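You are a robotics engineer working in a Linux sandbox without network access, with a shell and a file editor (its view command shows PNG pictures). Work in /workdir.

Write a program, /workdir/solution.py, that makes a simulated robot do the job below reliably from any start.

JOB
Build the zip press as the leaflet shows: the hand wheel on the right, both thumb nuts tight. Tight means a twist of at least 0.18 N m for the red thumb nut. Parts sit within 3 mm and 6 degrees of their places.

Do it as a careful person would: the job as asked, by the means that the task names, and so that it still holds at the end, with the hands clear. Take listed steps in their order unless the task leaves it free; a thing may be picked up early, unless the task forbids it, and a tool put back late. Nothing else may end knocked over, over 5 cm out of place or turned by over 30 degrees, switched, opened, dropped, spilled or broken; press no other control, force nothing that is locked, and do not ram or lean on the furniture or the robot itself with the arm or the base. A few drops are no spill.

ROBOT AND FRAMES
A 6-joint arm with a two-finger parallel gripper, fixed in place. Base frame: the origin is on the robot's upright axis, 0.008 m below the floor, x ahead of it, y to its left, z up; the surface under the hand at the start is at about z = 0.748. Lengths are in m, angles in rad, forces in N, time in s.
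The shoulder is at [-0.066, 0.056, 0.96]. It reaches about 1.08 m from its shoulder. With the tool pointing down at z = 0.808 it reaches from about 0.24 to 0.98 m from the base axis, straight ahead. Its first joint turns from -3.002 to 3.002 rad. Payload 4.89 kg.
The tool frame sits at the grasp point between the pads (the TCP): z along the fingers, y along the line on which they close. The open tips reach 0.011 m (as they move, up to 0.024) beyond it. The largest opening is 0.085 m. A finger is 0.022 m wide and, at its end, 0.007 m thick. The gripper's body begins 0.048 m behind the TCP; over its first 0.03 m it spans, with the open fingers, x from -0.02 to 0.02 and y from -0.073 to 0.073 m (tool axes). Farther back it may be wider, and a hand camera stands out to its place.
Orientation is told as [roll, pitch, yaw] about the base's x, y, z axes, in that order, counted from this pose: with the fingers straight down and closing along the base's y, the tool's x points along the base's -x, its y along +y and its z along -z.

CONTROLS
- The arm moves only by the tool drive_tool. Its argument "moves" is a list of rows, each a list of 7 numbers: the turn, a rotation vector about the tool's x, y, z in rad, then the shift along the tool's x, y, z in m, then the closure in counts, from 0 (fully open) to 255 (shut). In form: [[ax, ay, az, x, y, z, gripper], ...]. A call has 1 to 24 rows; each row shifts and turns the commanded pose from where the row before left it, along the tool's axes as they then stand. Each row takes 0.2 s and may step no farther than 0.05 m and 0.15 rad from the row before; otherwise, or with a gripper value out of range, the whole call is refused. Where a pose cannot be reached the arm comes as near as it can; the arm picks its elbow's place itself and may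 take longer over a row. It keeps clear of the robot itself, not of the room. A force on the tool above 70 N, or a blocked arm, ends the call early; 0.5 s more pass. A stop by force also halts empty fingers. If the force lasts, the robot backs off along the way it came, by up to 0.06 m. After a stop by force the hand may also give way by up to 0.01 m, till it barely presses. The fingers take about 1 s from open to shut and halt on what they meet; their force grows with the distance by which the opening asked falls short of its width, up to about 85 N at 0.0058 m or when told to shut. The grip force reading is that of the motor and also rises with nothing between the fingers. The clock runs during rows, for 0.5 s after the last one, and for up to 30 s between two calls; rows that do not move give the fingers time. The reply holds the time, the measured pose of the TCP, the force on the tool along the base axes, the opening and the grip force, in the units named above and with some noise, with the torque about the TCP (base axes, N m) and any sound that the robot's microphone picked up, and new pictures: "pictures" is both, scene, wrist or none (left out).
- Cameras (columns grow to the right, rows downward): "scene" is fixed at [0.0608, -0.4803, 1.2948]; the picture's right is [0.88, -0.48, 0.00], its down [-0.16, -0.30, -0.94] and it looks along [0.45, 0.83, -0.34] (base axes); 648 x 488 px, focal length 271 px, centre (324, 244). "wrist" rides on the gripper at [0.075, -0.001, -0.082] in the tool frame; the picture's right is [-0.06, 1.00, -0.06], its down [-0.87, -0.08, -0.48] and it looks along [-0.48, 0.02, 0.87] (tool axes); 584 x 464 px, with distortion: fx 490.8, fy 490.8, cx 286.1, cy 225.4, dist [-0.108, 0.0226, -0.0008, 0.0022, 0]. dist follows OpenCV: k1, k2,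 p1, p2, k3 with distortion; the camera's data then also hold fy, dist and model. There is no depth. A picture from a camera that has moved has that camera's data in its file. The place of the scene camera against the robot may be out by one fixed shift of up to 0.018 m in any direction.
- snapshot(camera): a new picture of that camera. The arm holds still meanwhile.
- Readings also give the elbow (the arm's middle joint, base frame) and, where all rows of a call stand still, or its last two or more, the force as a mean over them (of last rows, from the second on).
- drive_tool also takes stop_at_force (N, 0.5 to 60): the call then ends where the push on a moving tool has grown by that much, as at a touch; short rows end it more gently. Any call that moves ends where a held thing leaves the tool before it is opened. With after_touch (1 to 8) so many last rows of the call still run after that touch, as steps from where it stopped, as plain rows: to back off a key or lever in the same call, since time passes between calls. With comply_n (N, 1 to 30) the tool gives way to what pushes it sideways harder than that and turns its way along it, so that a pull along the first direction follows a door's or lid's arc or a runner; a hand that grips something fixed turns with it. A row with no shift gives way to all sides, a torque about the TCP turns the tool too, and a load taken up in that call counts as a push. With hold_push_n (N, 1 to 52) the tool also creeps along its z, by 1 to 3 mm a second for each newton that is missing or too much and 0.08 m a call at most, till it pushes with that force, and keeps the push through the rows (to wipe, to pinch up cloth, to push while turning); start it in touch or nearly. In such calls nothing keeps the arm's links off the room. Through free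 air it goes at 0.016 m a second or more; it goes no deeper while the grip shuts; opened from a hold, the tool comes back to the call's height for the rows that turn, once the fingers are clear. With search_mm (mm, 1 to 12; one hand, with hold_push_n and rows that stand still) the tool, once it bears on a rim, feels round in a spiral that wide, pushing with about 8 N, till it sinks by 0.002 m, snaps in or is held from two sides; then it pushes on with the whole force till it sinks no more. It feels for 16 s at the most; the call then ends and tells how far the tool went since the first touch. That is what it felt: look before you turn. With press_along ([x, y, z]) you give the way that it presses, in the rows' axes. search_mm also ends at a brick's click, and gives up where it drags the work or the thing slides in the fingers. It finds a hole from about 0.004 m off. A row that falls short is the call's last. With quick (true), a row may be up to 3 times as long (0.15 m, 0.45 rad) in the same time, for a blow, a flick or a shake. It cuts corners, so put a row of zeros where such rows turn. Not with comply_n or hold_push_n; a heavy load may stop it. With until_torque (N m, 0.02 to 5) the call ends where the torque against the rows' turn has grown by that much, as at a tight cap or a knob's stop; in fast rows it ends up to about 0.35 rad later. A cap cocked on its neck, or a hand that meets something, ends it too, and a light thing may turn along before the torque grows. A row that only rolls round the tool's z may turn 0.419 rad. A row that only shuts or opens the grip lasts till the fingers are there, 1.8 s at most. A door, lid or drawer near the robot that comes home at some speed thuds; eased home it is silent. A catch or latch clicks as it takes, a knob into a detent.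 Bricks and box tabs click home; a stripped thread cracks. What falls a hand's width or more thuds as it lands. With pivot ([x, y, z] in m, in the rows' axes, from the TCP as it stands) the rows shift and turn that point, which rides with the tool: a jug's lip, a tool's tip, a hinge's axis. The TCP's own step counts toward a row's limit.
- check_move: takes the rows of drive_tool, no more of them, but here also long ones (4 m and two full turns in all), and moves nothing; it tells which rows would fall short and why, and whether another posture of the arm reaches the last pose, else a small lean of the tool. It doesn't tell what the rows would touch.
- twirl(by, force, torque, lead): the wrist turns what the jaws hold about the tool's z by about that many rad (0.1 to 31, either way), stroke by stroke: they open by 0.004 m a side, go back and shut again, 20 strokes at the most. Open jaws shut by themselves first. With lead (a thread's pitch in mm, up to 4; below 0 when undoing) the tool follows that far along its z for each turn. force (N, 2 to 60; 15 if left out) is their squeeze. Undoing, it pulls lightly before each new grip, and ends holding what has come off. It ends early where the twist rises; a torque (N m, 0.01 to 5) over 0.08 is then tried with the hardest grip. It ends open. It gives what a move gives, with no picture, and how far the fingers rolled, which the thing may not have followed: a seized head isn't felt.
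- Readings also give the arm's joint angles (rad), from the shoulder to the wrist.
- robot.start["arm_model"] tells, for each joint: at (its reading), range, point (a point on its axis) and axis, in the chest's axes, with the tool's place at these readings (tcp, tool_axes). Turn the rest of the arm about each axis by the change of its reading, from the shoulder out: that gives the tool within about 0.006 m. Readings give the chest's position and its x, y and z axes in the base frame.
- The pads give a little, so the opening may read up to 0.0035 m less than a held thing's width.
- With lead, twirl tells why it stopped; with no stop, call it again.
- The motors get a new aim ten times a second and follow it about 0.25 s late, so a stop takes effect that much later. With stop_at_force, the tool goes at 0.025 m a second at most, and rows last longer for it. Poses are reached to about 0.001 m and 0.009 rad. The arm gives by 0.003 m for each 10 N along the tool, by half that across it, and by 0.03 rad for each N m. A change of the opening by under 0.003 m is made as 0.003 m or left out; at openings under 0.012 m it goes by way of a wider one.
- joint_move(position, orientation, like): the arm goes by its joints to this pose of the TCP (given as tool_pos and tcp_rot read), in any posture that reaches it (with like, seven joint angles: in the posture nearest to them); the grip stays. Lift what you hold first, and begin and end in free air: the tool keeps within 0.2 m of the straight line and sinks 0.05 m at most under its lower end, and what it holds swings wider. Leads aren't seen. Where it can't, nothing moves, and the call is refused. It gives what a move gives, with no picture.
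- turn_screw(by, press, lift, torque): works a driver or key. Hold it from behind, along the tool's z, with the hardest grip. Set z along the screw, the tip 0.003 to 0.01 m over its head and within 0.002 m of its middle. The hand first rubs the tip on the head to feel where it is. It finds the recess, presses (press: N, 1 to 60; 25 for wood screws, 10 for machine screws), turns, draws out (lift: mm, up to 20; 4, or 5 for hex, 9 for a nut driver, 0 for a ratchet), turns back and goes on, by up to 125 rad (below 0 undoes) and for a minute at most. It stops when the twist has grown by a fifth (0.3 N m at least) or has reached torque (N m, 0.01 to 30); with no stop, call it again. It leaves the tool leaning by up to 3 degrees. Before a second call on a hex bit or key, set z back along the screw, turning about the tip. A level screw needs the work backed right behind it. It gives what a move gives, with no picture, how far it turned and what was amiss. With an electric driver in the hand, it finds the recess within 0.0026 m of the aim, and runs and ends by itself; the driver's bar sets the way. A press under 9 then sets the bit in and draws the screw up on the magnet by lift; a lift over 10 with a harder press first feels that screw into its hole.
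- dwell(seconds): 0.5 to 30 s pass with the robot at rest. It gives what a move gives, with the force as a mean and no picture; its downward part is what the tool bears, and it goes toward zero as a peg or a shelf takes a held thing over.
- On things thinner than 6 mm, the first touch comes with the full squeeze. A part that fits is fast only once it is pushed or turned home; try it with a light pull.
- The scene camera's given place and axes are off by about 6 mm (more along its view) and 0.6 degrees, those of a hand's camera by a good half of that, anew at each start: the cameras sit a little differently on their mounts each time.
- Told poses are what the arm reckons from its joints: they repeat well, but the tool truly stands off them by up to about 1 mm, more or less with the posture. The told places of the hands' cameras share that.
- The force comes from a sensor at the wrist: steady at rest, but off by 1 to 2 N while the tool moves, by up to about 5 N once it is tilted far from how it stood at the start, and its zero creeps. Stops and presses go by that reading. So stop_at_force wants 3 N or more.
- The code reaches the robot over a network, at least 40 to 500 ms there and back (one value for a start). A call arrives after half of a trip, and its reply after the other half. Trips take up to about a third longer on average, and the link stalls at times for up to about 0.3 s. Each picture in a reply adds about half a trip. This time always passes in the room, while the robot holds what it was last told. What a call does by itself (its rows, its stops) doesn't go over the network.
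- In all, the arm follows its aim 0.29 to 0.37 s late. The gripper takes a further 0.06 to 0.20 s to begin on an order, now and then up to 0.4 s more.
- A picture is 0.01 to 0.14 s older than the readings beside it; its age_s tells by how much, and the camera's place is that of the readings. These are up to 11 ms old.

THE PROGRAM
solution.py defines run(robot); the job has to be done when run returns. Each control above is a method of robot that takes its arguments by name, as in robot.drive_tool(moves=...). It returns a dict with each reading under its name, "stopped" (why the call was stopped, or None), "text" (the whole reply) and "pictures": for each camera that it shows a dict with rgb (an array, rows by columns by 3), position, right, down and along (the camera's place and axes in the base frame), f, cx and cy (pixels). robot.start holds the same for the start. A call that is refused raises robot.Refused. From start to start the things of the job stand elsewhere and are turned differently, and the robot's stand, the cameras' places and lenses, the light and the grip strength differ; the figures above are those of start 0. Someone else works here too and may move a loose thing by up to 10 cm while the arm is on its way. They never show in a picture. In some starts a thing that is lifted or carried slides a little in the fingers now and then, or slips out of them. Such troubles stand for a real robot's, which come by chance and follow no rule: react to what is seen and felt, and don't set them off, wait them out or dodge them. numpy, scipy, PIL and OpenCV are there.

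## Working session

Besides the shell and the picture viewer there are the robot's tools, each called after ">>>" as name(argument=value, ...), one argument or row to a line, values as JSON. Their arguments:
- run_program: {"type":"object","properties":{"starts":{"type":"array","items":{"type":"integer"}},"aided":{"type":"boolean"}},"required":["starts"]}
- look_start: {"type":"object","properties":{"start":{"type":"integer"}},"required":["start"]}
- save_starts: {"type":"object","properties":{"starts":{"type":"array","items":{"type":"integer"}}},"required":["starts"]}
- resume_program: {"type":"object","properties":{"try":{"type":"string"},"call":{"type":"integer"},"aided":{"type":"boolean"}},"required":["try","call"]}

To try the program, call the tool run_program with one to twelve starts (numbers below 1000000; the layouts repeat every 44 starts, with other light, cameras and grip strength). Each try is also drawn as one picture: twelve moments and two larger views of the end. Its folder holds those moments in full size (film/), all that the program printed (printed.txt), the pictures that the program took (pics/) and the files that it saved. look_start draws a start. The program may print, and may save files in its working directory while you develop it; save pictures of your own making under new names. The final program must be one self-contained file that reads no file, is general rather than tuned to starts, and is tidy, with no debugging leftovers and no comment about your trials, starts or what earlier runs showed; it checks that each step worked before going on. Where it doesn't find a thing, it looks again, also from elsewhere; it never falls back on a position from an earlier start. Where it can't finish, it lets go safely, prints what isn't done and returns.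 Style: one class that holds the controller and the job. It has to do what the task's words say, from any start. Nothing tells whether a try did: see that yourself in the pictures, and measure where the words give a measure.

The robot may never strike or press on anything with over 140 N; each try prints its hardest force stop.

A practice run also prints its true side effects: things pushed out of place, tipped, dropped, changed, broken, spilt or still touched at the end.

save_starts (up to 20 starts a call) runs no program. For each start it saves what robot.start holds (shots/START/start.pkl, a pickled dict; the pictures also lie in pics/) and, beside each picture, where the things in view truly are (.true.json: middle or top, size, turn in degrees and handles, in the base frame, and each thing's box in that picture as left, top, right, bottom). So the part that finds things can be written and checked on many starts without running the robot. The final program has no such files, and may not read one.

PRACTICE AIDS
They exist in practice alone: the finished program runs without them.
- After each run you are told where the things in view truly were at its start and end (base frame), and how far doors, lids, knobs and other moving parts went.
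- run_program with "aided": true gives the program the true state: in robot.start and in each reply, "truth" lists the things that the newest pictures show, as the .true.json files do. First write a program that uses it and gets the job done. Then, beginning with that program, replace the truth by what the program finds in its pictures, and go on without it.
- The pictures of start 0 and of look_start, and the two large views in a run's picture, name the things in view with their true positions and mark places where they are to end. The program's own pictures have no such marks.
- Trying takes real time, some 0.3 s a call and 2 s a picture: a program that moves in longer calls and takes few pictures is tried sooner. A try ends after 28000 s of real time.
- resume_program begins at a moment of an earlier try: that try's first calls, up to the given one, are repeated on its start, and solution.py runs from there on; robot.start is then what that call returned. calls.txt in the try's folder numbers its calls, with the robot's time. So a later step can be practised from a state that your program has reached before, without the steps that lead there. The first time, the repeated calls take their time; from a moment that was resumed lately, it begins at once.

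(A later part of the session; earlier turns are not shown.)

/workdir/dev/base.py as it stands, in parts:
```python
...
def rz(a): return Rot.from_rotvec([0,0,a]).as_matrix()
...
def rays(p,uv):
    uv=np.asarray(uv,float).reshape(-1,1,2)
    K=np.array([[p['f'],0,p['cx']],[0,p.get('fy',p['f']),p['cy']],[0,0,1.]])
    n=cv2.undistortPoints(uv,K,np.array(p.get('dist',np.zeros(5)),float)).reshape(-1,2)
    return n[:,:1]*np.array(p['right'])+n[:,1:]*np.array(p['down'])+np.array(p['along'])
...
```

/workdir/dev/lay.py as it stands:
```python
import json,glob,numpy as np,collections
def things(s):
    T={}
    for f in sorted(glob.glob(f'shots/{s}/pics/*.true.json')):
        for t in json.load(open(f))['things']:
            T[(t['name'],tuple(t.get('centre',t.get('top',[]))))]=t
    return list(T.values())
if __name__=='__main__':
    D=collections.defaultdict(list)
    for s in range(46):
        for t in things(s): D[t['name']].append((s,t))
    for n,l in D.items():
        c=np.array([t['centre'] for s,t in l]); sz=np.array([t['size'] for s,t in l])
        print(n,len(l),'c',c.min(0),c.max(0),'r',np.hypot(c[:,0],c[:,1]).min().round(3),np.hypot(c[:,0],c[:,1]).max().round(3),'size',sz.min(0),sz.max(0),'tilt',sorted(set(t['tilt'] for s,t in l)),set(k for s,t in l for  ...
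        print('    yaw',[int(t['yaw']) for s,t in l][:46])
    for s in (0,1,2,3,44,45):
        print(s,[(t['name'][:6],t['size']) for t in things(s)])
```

View /workdir/dev/m.png

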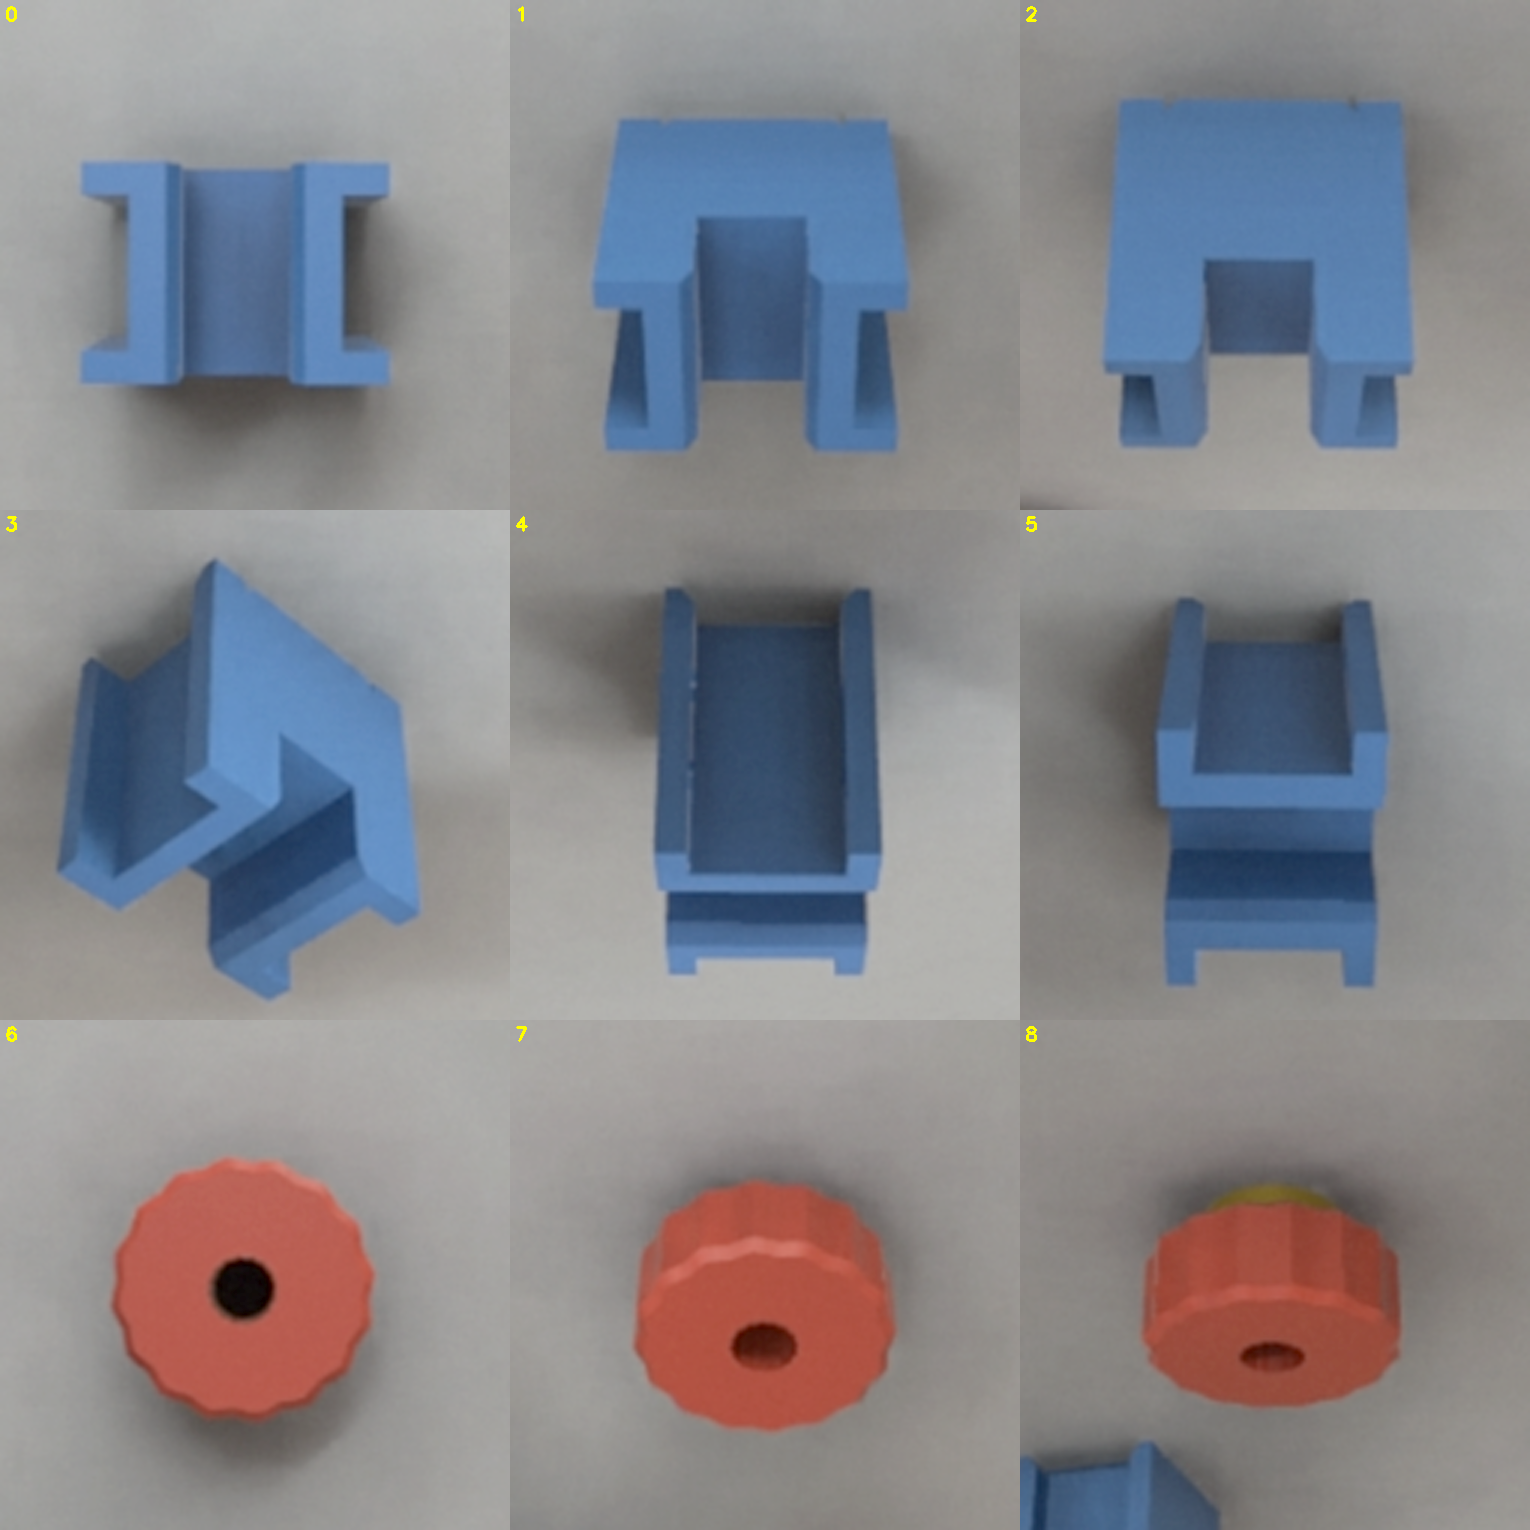

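View /workdir/dev/m2.png

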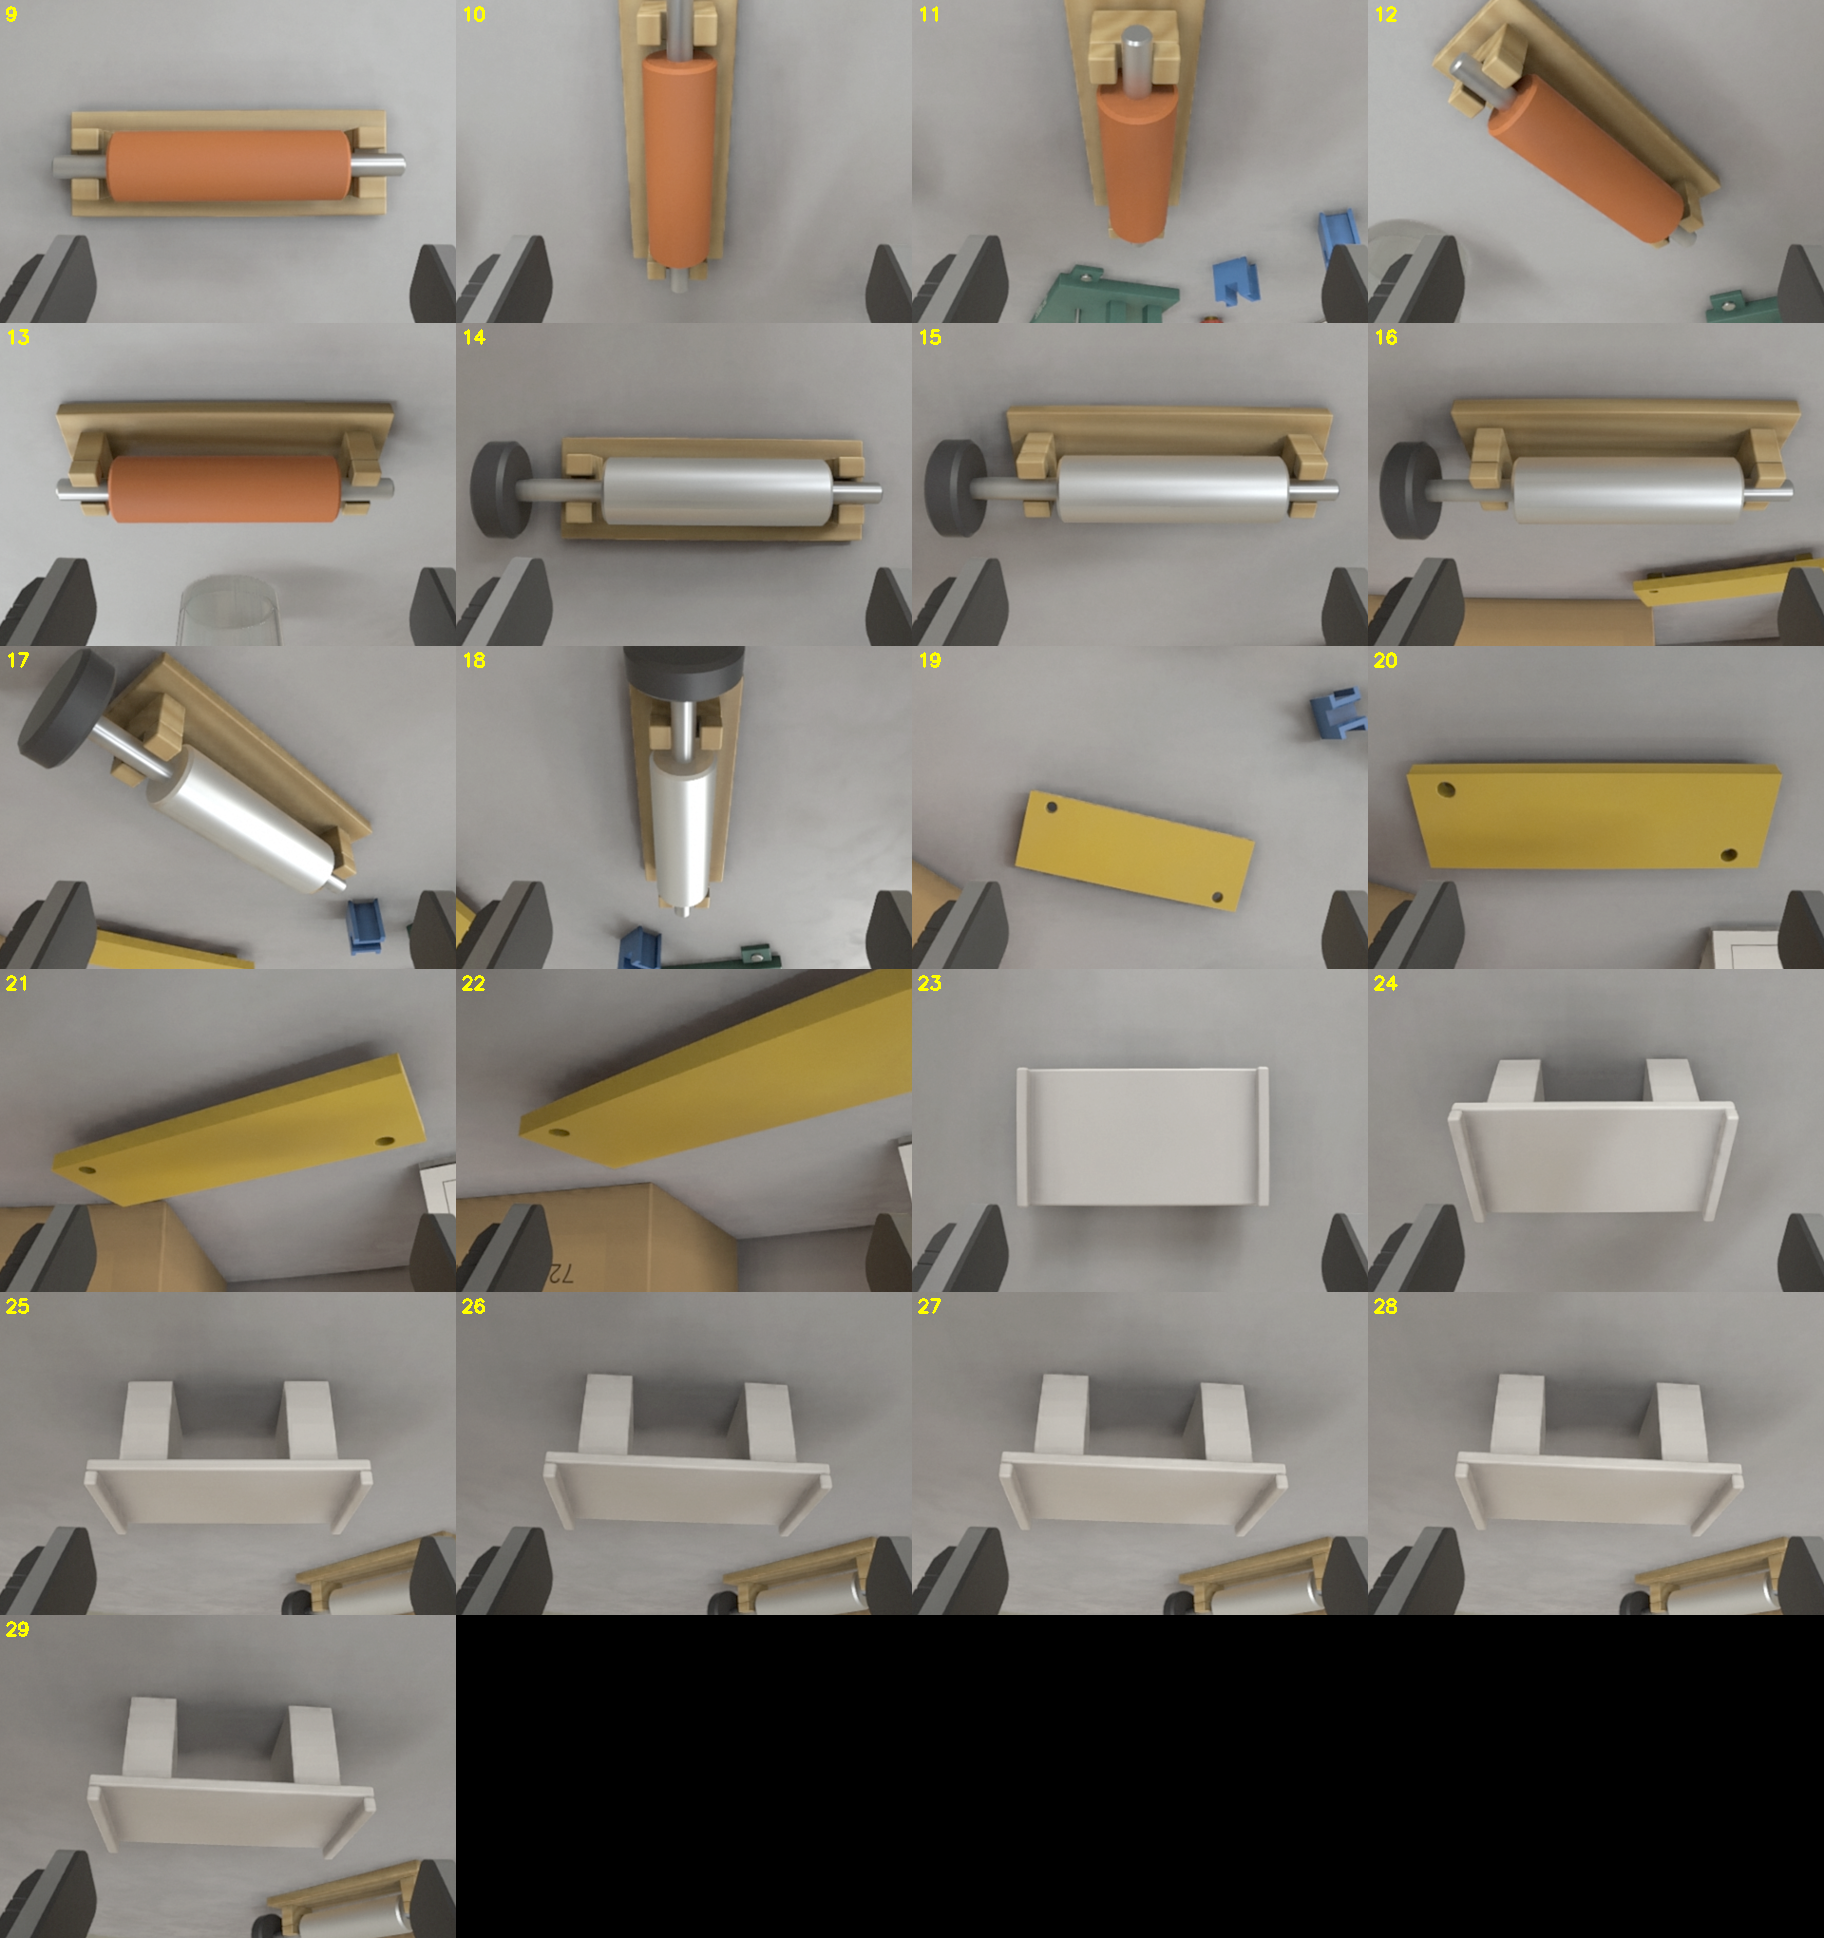

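```bash
cd /workdir && cat runs/006_start10/printed.txt | head; python3 - <<'E'
import pickle,numpy as np,sys
sys.path.insert(0,'dev')
from lay import things
L=pickle.load(open('runs/006_start10/log.pkl','rb'))
for i,l in enumerate(L[17:],17): print(i,l[0],l[2],l[3],[t['centre'] for t in l[4] if 'bridge' in t['name']])
for s in range(44):
    d=pickle.load(open(f'shots/{s}/start.pkl','rb'))
    T=things(s); r=sorted([(round(float(np.hypot(t['centre'][0]-.06,t['centre'][1])),3),t['name'].split()[-1]) for t in T if t['name'] not in('leaflet',)])
    if r[-1][0]>0.86: print(s,d['chest position'],d['arm_model']['point'][0],[x for x in r if x[0]>0.86])
E
python3 -c "
import cv2
a=[cv2.imread(f'/workdir/dev/m_scene_{b}.png') for b in (0,18,27,36)]
import numpy as np
cv2.imwrite('/workdir/dev/m.png',cv2.resize(np.vstack([np.hstack(a[:2]),np.hstack(a[2:])]),None,fx=.5,fy=.5,interpolation=cv2.INTER_AREA))"
```

```text
17 silver [0.7081, 0.0264, 0.8561] [0.056, -0.359, 1.327] [[0.83, 0.255, 0.754]]
18 silver [0.7485, 0.0205, 0.8746] [0.052, -0.274, 2.107] [[0.83, 0.255, 0.754]]
19 bridge [0.8249, 0.2318, 0.9487] [0.143, 0.37, 1.131] [[0.83, 0.255, 0.754]]
20 bridge [0.8089, 0.2395, 0.8451] [0.061, -0.1, 0.864] [[0.83, 0.255, 0.754]]
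21 bridge [0.7771, 0.2419, 0.8199] [0.049, -0.543, 0.367] [[0.83, 0.255, 0.754]]
22 bridge [0.7672, 0.2503, 0.8128] [0.049, -0.675, 0.188] [[0.779, 0.26, 0.754]]
23 shelf [0.4987, 0.0534, 0.8364] [0.058, 0.515, -0.408] [[0.779, 0.26, 0.754]]
24 shelf [0.4586, 0.0727, 0.8311] [0.059, -0.183, -0.408] [[0.779, 0.26, 0.754]]
25 shelf [0.4355, 0.0819, 0.8206] [0.049, -0.572, -0.405] [[0.779, 0.26, 0.754]]
26 shelf [0.4352, 0.0787, 0.8205] [0.049, -0.572, -0.311] [[0.779, 0.26, 0.754]]
27 shelf [0.4352, 0.0788, 0.8205] [0.049, -0.572, -0.311] [[0.779, 0.26, 0.754]]
28 shelf [0.4352, 0.0788, 0.8205] [0.049, -0.572, -0.311] [[0.779, 0.26, 0.754]]
29 shelf [0.4352, 0.0787, 0.8205] [0.049, -0.572, -0.311] [[0.779, 0.26, 0.754]]
0 [-0.0001, 0.0001, 0.96] [0.06, 0.0, 0.0] [(0.889, 'block')]
1 [0.0, 0.0, 0.9599] [0.06, 0.0, 0.0] [(0.889, 'block'), (0.909, 'block')]
3 [0.0001, 0.0001, 0.9599] [0.06, 0.0, 0.0] [(0.925, 'block')]
4 [0.0001, -0.0001, 0.9599] [0.06, 0.0, 0.0] [(0.881, 'nut')]
6 [-0.0, -0.0002, 0.9601] [0.06, 0.0, 0.0] [(0.863, 'shelf'), (0.909, 'block')]
7 [-0.0001, -0.0, 0.9599] [0.06, 0.0, 0.0] [(0.869, 'plate')]
8 [-0.0001, 0.0, 0.9601] [0.06, 0.0, 0.0] [(0.981, 'block')]
9 [-0.0001, -0.0002, 0.9599] [0.06, 0.0, 0.0] [(0.897, 'nut'), (0.932, 'shelf')]
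11 [-0.0, -0.0, 0.96] [0.06, 0.0, 0.0] [(0.861, 'plate')]
12 [-0.0, -0.0001, 0.96] [0.06, 0.0, 0.0] [(0.949, 'nut')]
13 [-0.0, 0.0, 0.9601] [0.06, 0.0, 0.0] [(0.877, 'block')]
14 [0.0, 0.0001, 0.9599] [0.06, 0.0, 0.0] [(0.879, 'plate'), (0.902, 'nut'), (0.942, 'shelf'), (0.956, 'block')]
16 [0.0, -0.0001, 0.9599] [0.06, 0.0, 0.0] [(0.879, 'block')]
17 [0.0001, 0.0002, 0.9601] [0.06, 0.0, 0.0] [(0.865, 'roller')]
19 [0.0, -0.0001, 0.9599] [0.06, 0.0, 0.0] [(0.894, 'nut'), (0.916, 'plate')]
21 [-0.0, 0.0001, 0.96] [0.06, 0.0, 0.0] [(0.884, 'plate'), (0.951, 'nut')]
24 [0.0001, 0.0001, 0.96] [0.06, 0.0, 0.0] [(0.891, 'nut'), (0.894, 'shelf'), (0.928, 'nut')]
25 [0.0001, 0.0001, 0.9601] [0.06, 0.0, 0.0] [(0.877, 'block')]
26 [0.0, 0.0001, 0.96] [0.06, 0.0, 0.0] [(0.874, 'nut')]
27 [-0.0001, -0.0001, 0.9601] [0.06, 0.0, 0.0] [(0.862, 'plate'), (0.876, 'nut'), (0.967, 'nut'), (1.014, 'block')]
28 [0.0, -0.0, 0.9601] [0.06, 0.0, 0.0] [(0.878, 'block')]
29 [-0.0002, -0.0, 0.9599] [0.06, 0.0, 0.0] [(0.87, 'plate'), (0.895, 'roller')]
34 [0.0, 0.0001, 0.9599] [0.06, 0.0, 0.0] [(0.898, 'shelf'), (0.986, 'nut'), (1.023, 'nut')]
35 [-0.0001, 0.0, 0.9599] [0.06, 0.0, 0.0] [(0.961, 'block')]
36 [0.0001, 0.0002, 0.9599] [0.06, 0.0, 0.0] [(0.874, 'plate'), (0.887, 'block'), (0.895, 'roller'), (0.934, 'nut'), (0.971, 'nut')]
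38 [0.0001, 0.0001, 0.9601] [0.06, 0.0, 0.0] [(0.873, 'block'), (0.873, 'shelf')]
39 [-0.0, 0.0, 0.96] [0.06, 0.0, 0.0] [(1.011, 'nut')]
40 [0.0001, -0.0001, 0.96] [0.06, 0.0, 0.0] [(0.87, 'block'), (0.911, 'block'), (0.939, 'nut'), (0.996, 'nut')]
41 [-0.0001, 0.0, 0.96] [0.06, 0.0, 0.0] [(0.889, 'nut')]
42 [-0.0, 0.0, 0.9599] [0.06, 0.0, 0.0] [(0.891, 'nut'), (0.899, 'block'), (0.911, 'nut')]
43 [-0.0001, -0.0001, 0.9599] [0.06, 0.0, 0.0] [(0.874, 'nut')]
```

View /workdir/dev/m.png

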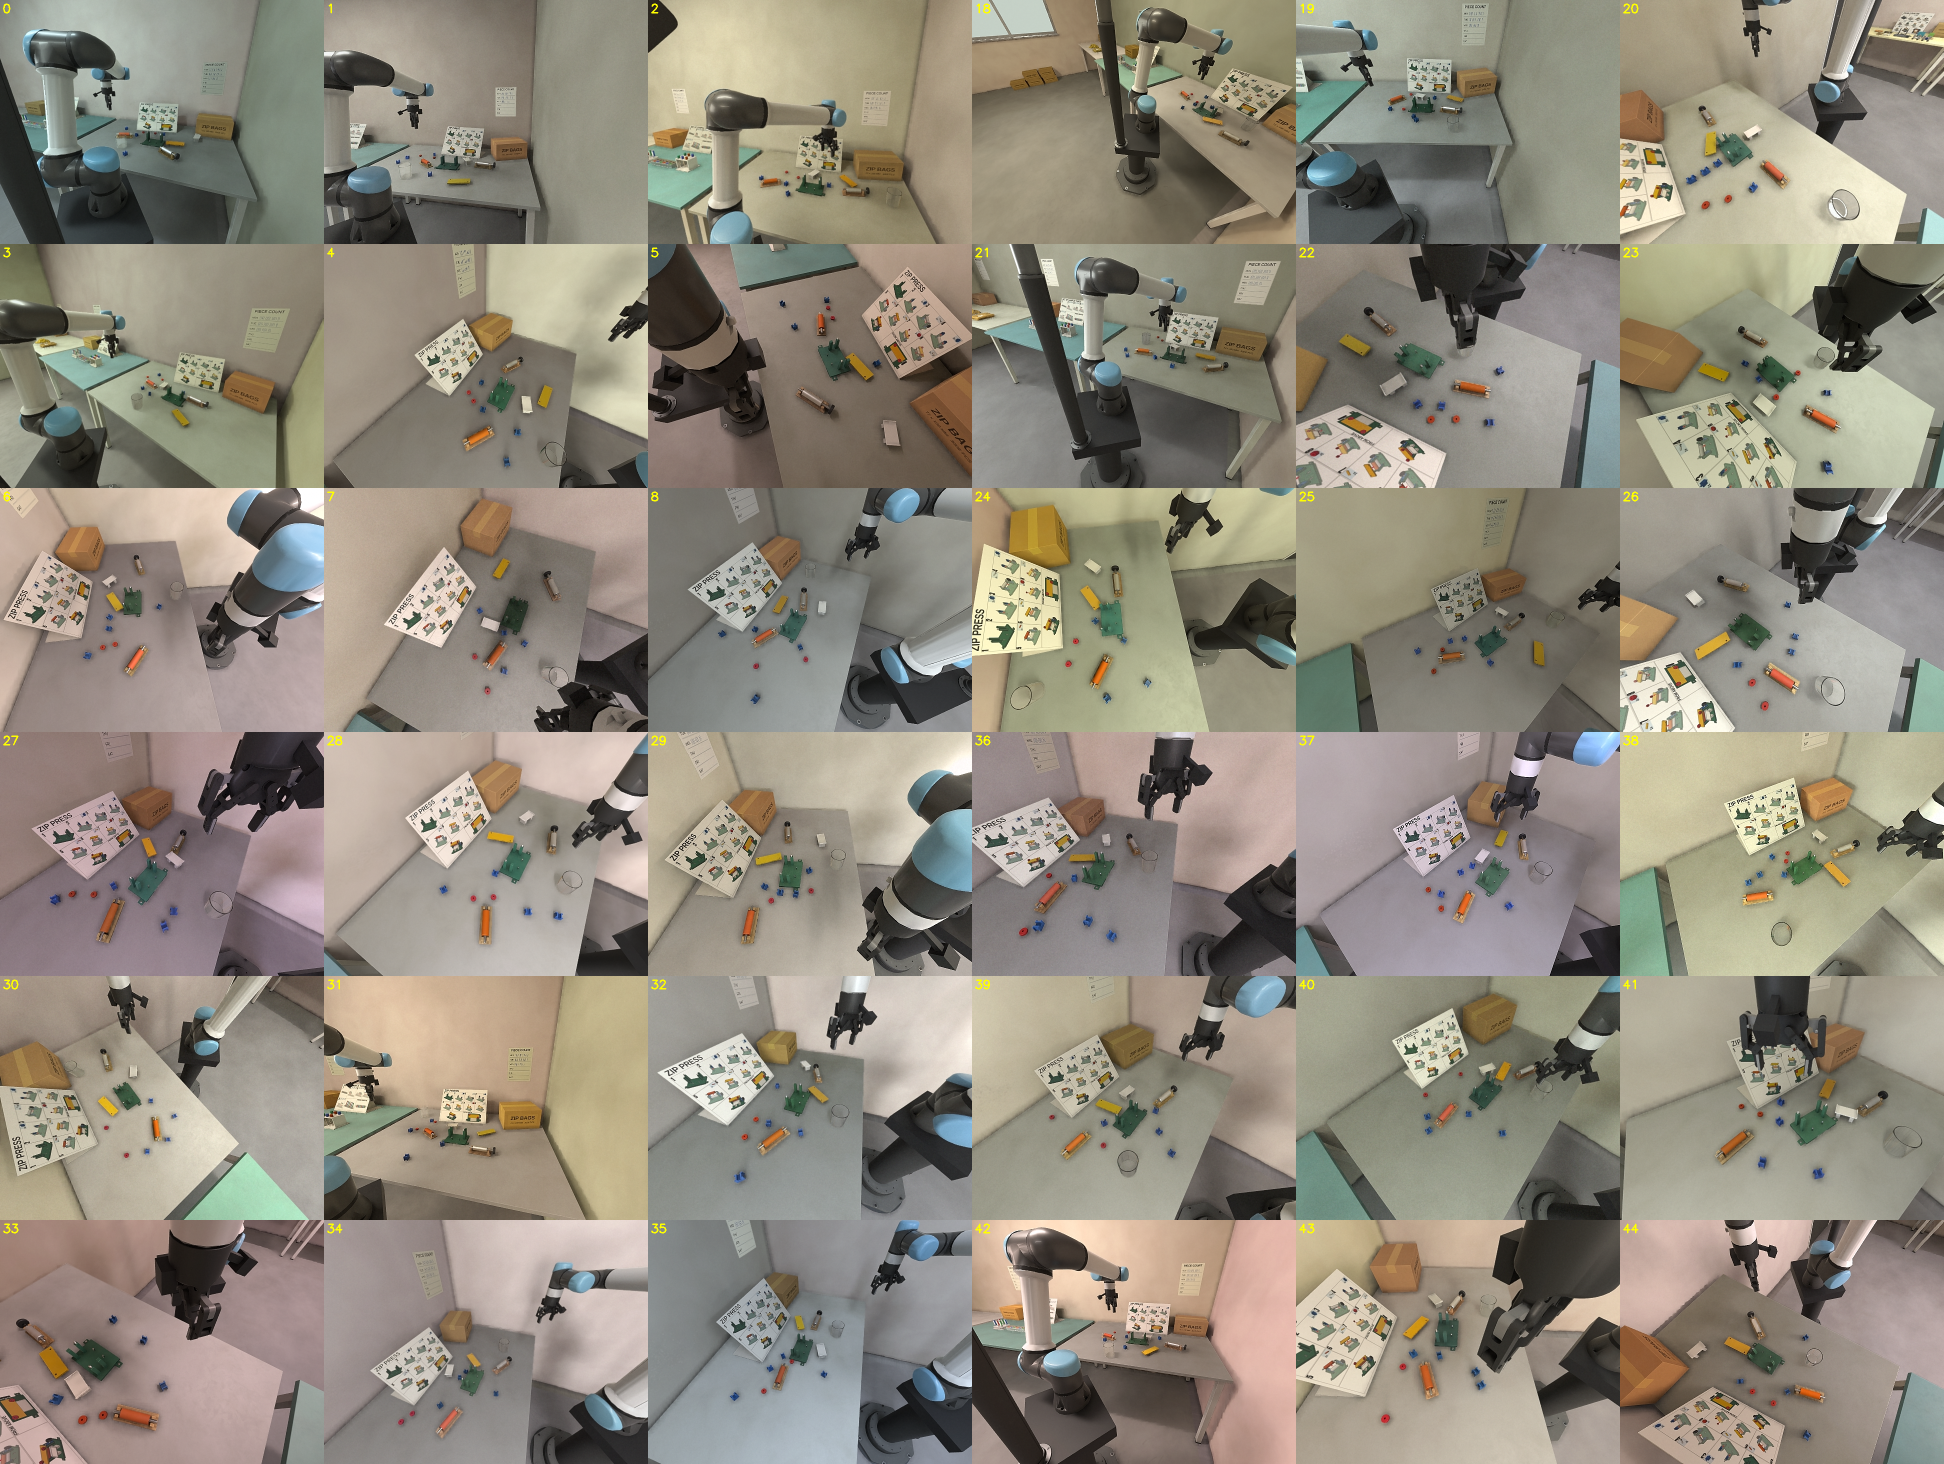

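```bash
cd /workdir && python3 - <<'E'
import sys; sys.path.insert(0,'dev')
from base import *
np.set_printoptions(precision=1,suppress=True)
L=pickle.load(open('runs/005_start10/log.pkl','rb'))
P=[l[1] for l in L[7:]]
def tri(obs):
    A=np.zeros((3,3));b=np.zeros(3)
    for i,uv in obs:
        d=rays(P[i],uv)[0];d/=np.linalg.norm(d);M=np.eye(3)-np.outer(d,d);A+=M;b+=M@P[i]['position']
    return np.linalg.solve(A,b)
pts=dict(boltR=[(0,(154,178)),(1,(728-584,126)),(2,(1298-1168,103))],boltL=[(0,(474,203)),(1,(1067-584,151)),(2,(1663-1168,127))],
 cFR=[(0,(176,147)),(1,(747-584,95)),(2,(1314-1168,76))],cFL=[(0,(457,168)),(1,(1055-584,119)),(2,(1653-1168,98))],
 pinR=[(0,(262,203)),(1,(845-584,165)),(2,(1427-1168,154))],pinL=[(0,(364,211)),(1,(950-584,173)),(2,(1538-1168,161))],
 studR=[(0,(167,250)),(1,(760-584,274)),(2,(1349-1168,291))],studL=[(0,(445,355)),(1,(1012-584,350)),(2,(1587-1168,336))],
 postFL=[(0,(445,270)),(1,(1023-584,279)),(4,(933-584,602-464))],postBR=[(0,(175,327)),(1,(770-584,319)),(6,(197,1065-928))],
 cBL=[(3,(498,616-464)),(4,(1040-584,491-464))])
X={k:tri(v) for k,v in pts.items()}
o=(X['studR']+X['studL'])/2; o[2]=0.745; ex=X['boltR']-X['boltL']; a=np.arctan2(ex[1],ex[0]); print(o*1000,np.degrees(a))
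for k,x in X.items(): print(k,rz(-a)@(x-o)*1000/0.98)
E
```

```text
[557.4 316.3 745. ] -48.52527378820088
boltR [ 96.6 -53.8   7.9]
boltL [-96.2 -53.8   8.8]
cFR [ 84.  -72.9  11.2]
cFL [-83.4 -73.2  11.8]
pinR [ 28.2 -43.1  29.9]
pinL [-27.7 -43.   30.3]
studR [ 59.5 -17.7  96.4]
studL [-59.5  17.7  96.4]
postFL [-59.2 -18.9  86.8]
postBR [57.8 16.3 85.9]
cBL [-82.9  31.4  13.4]
```

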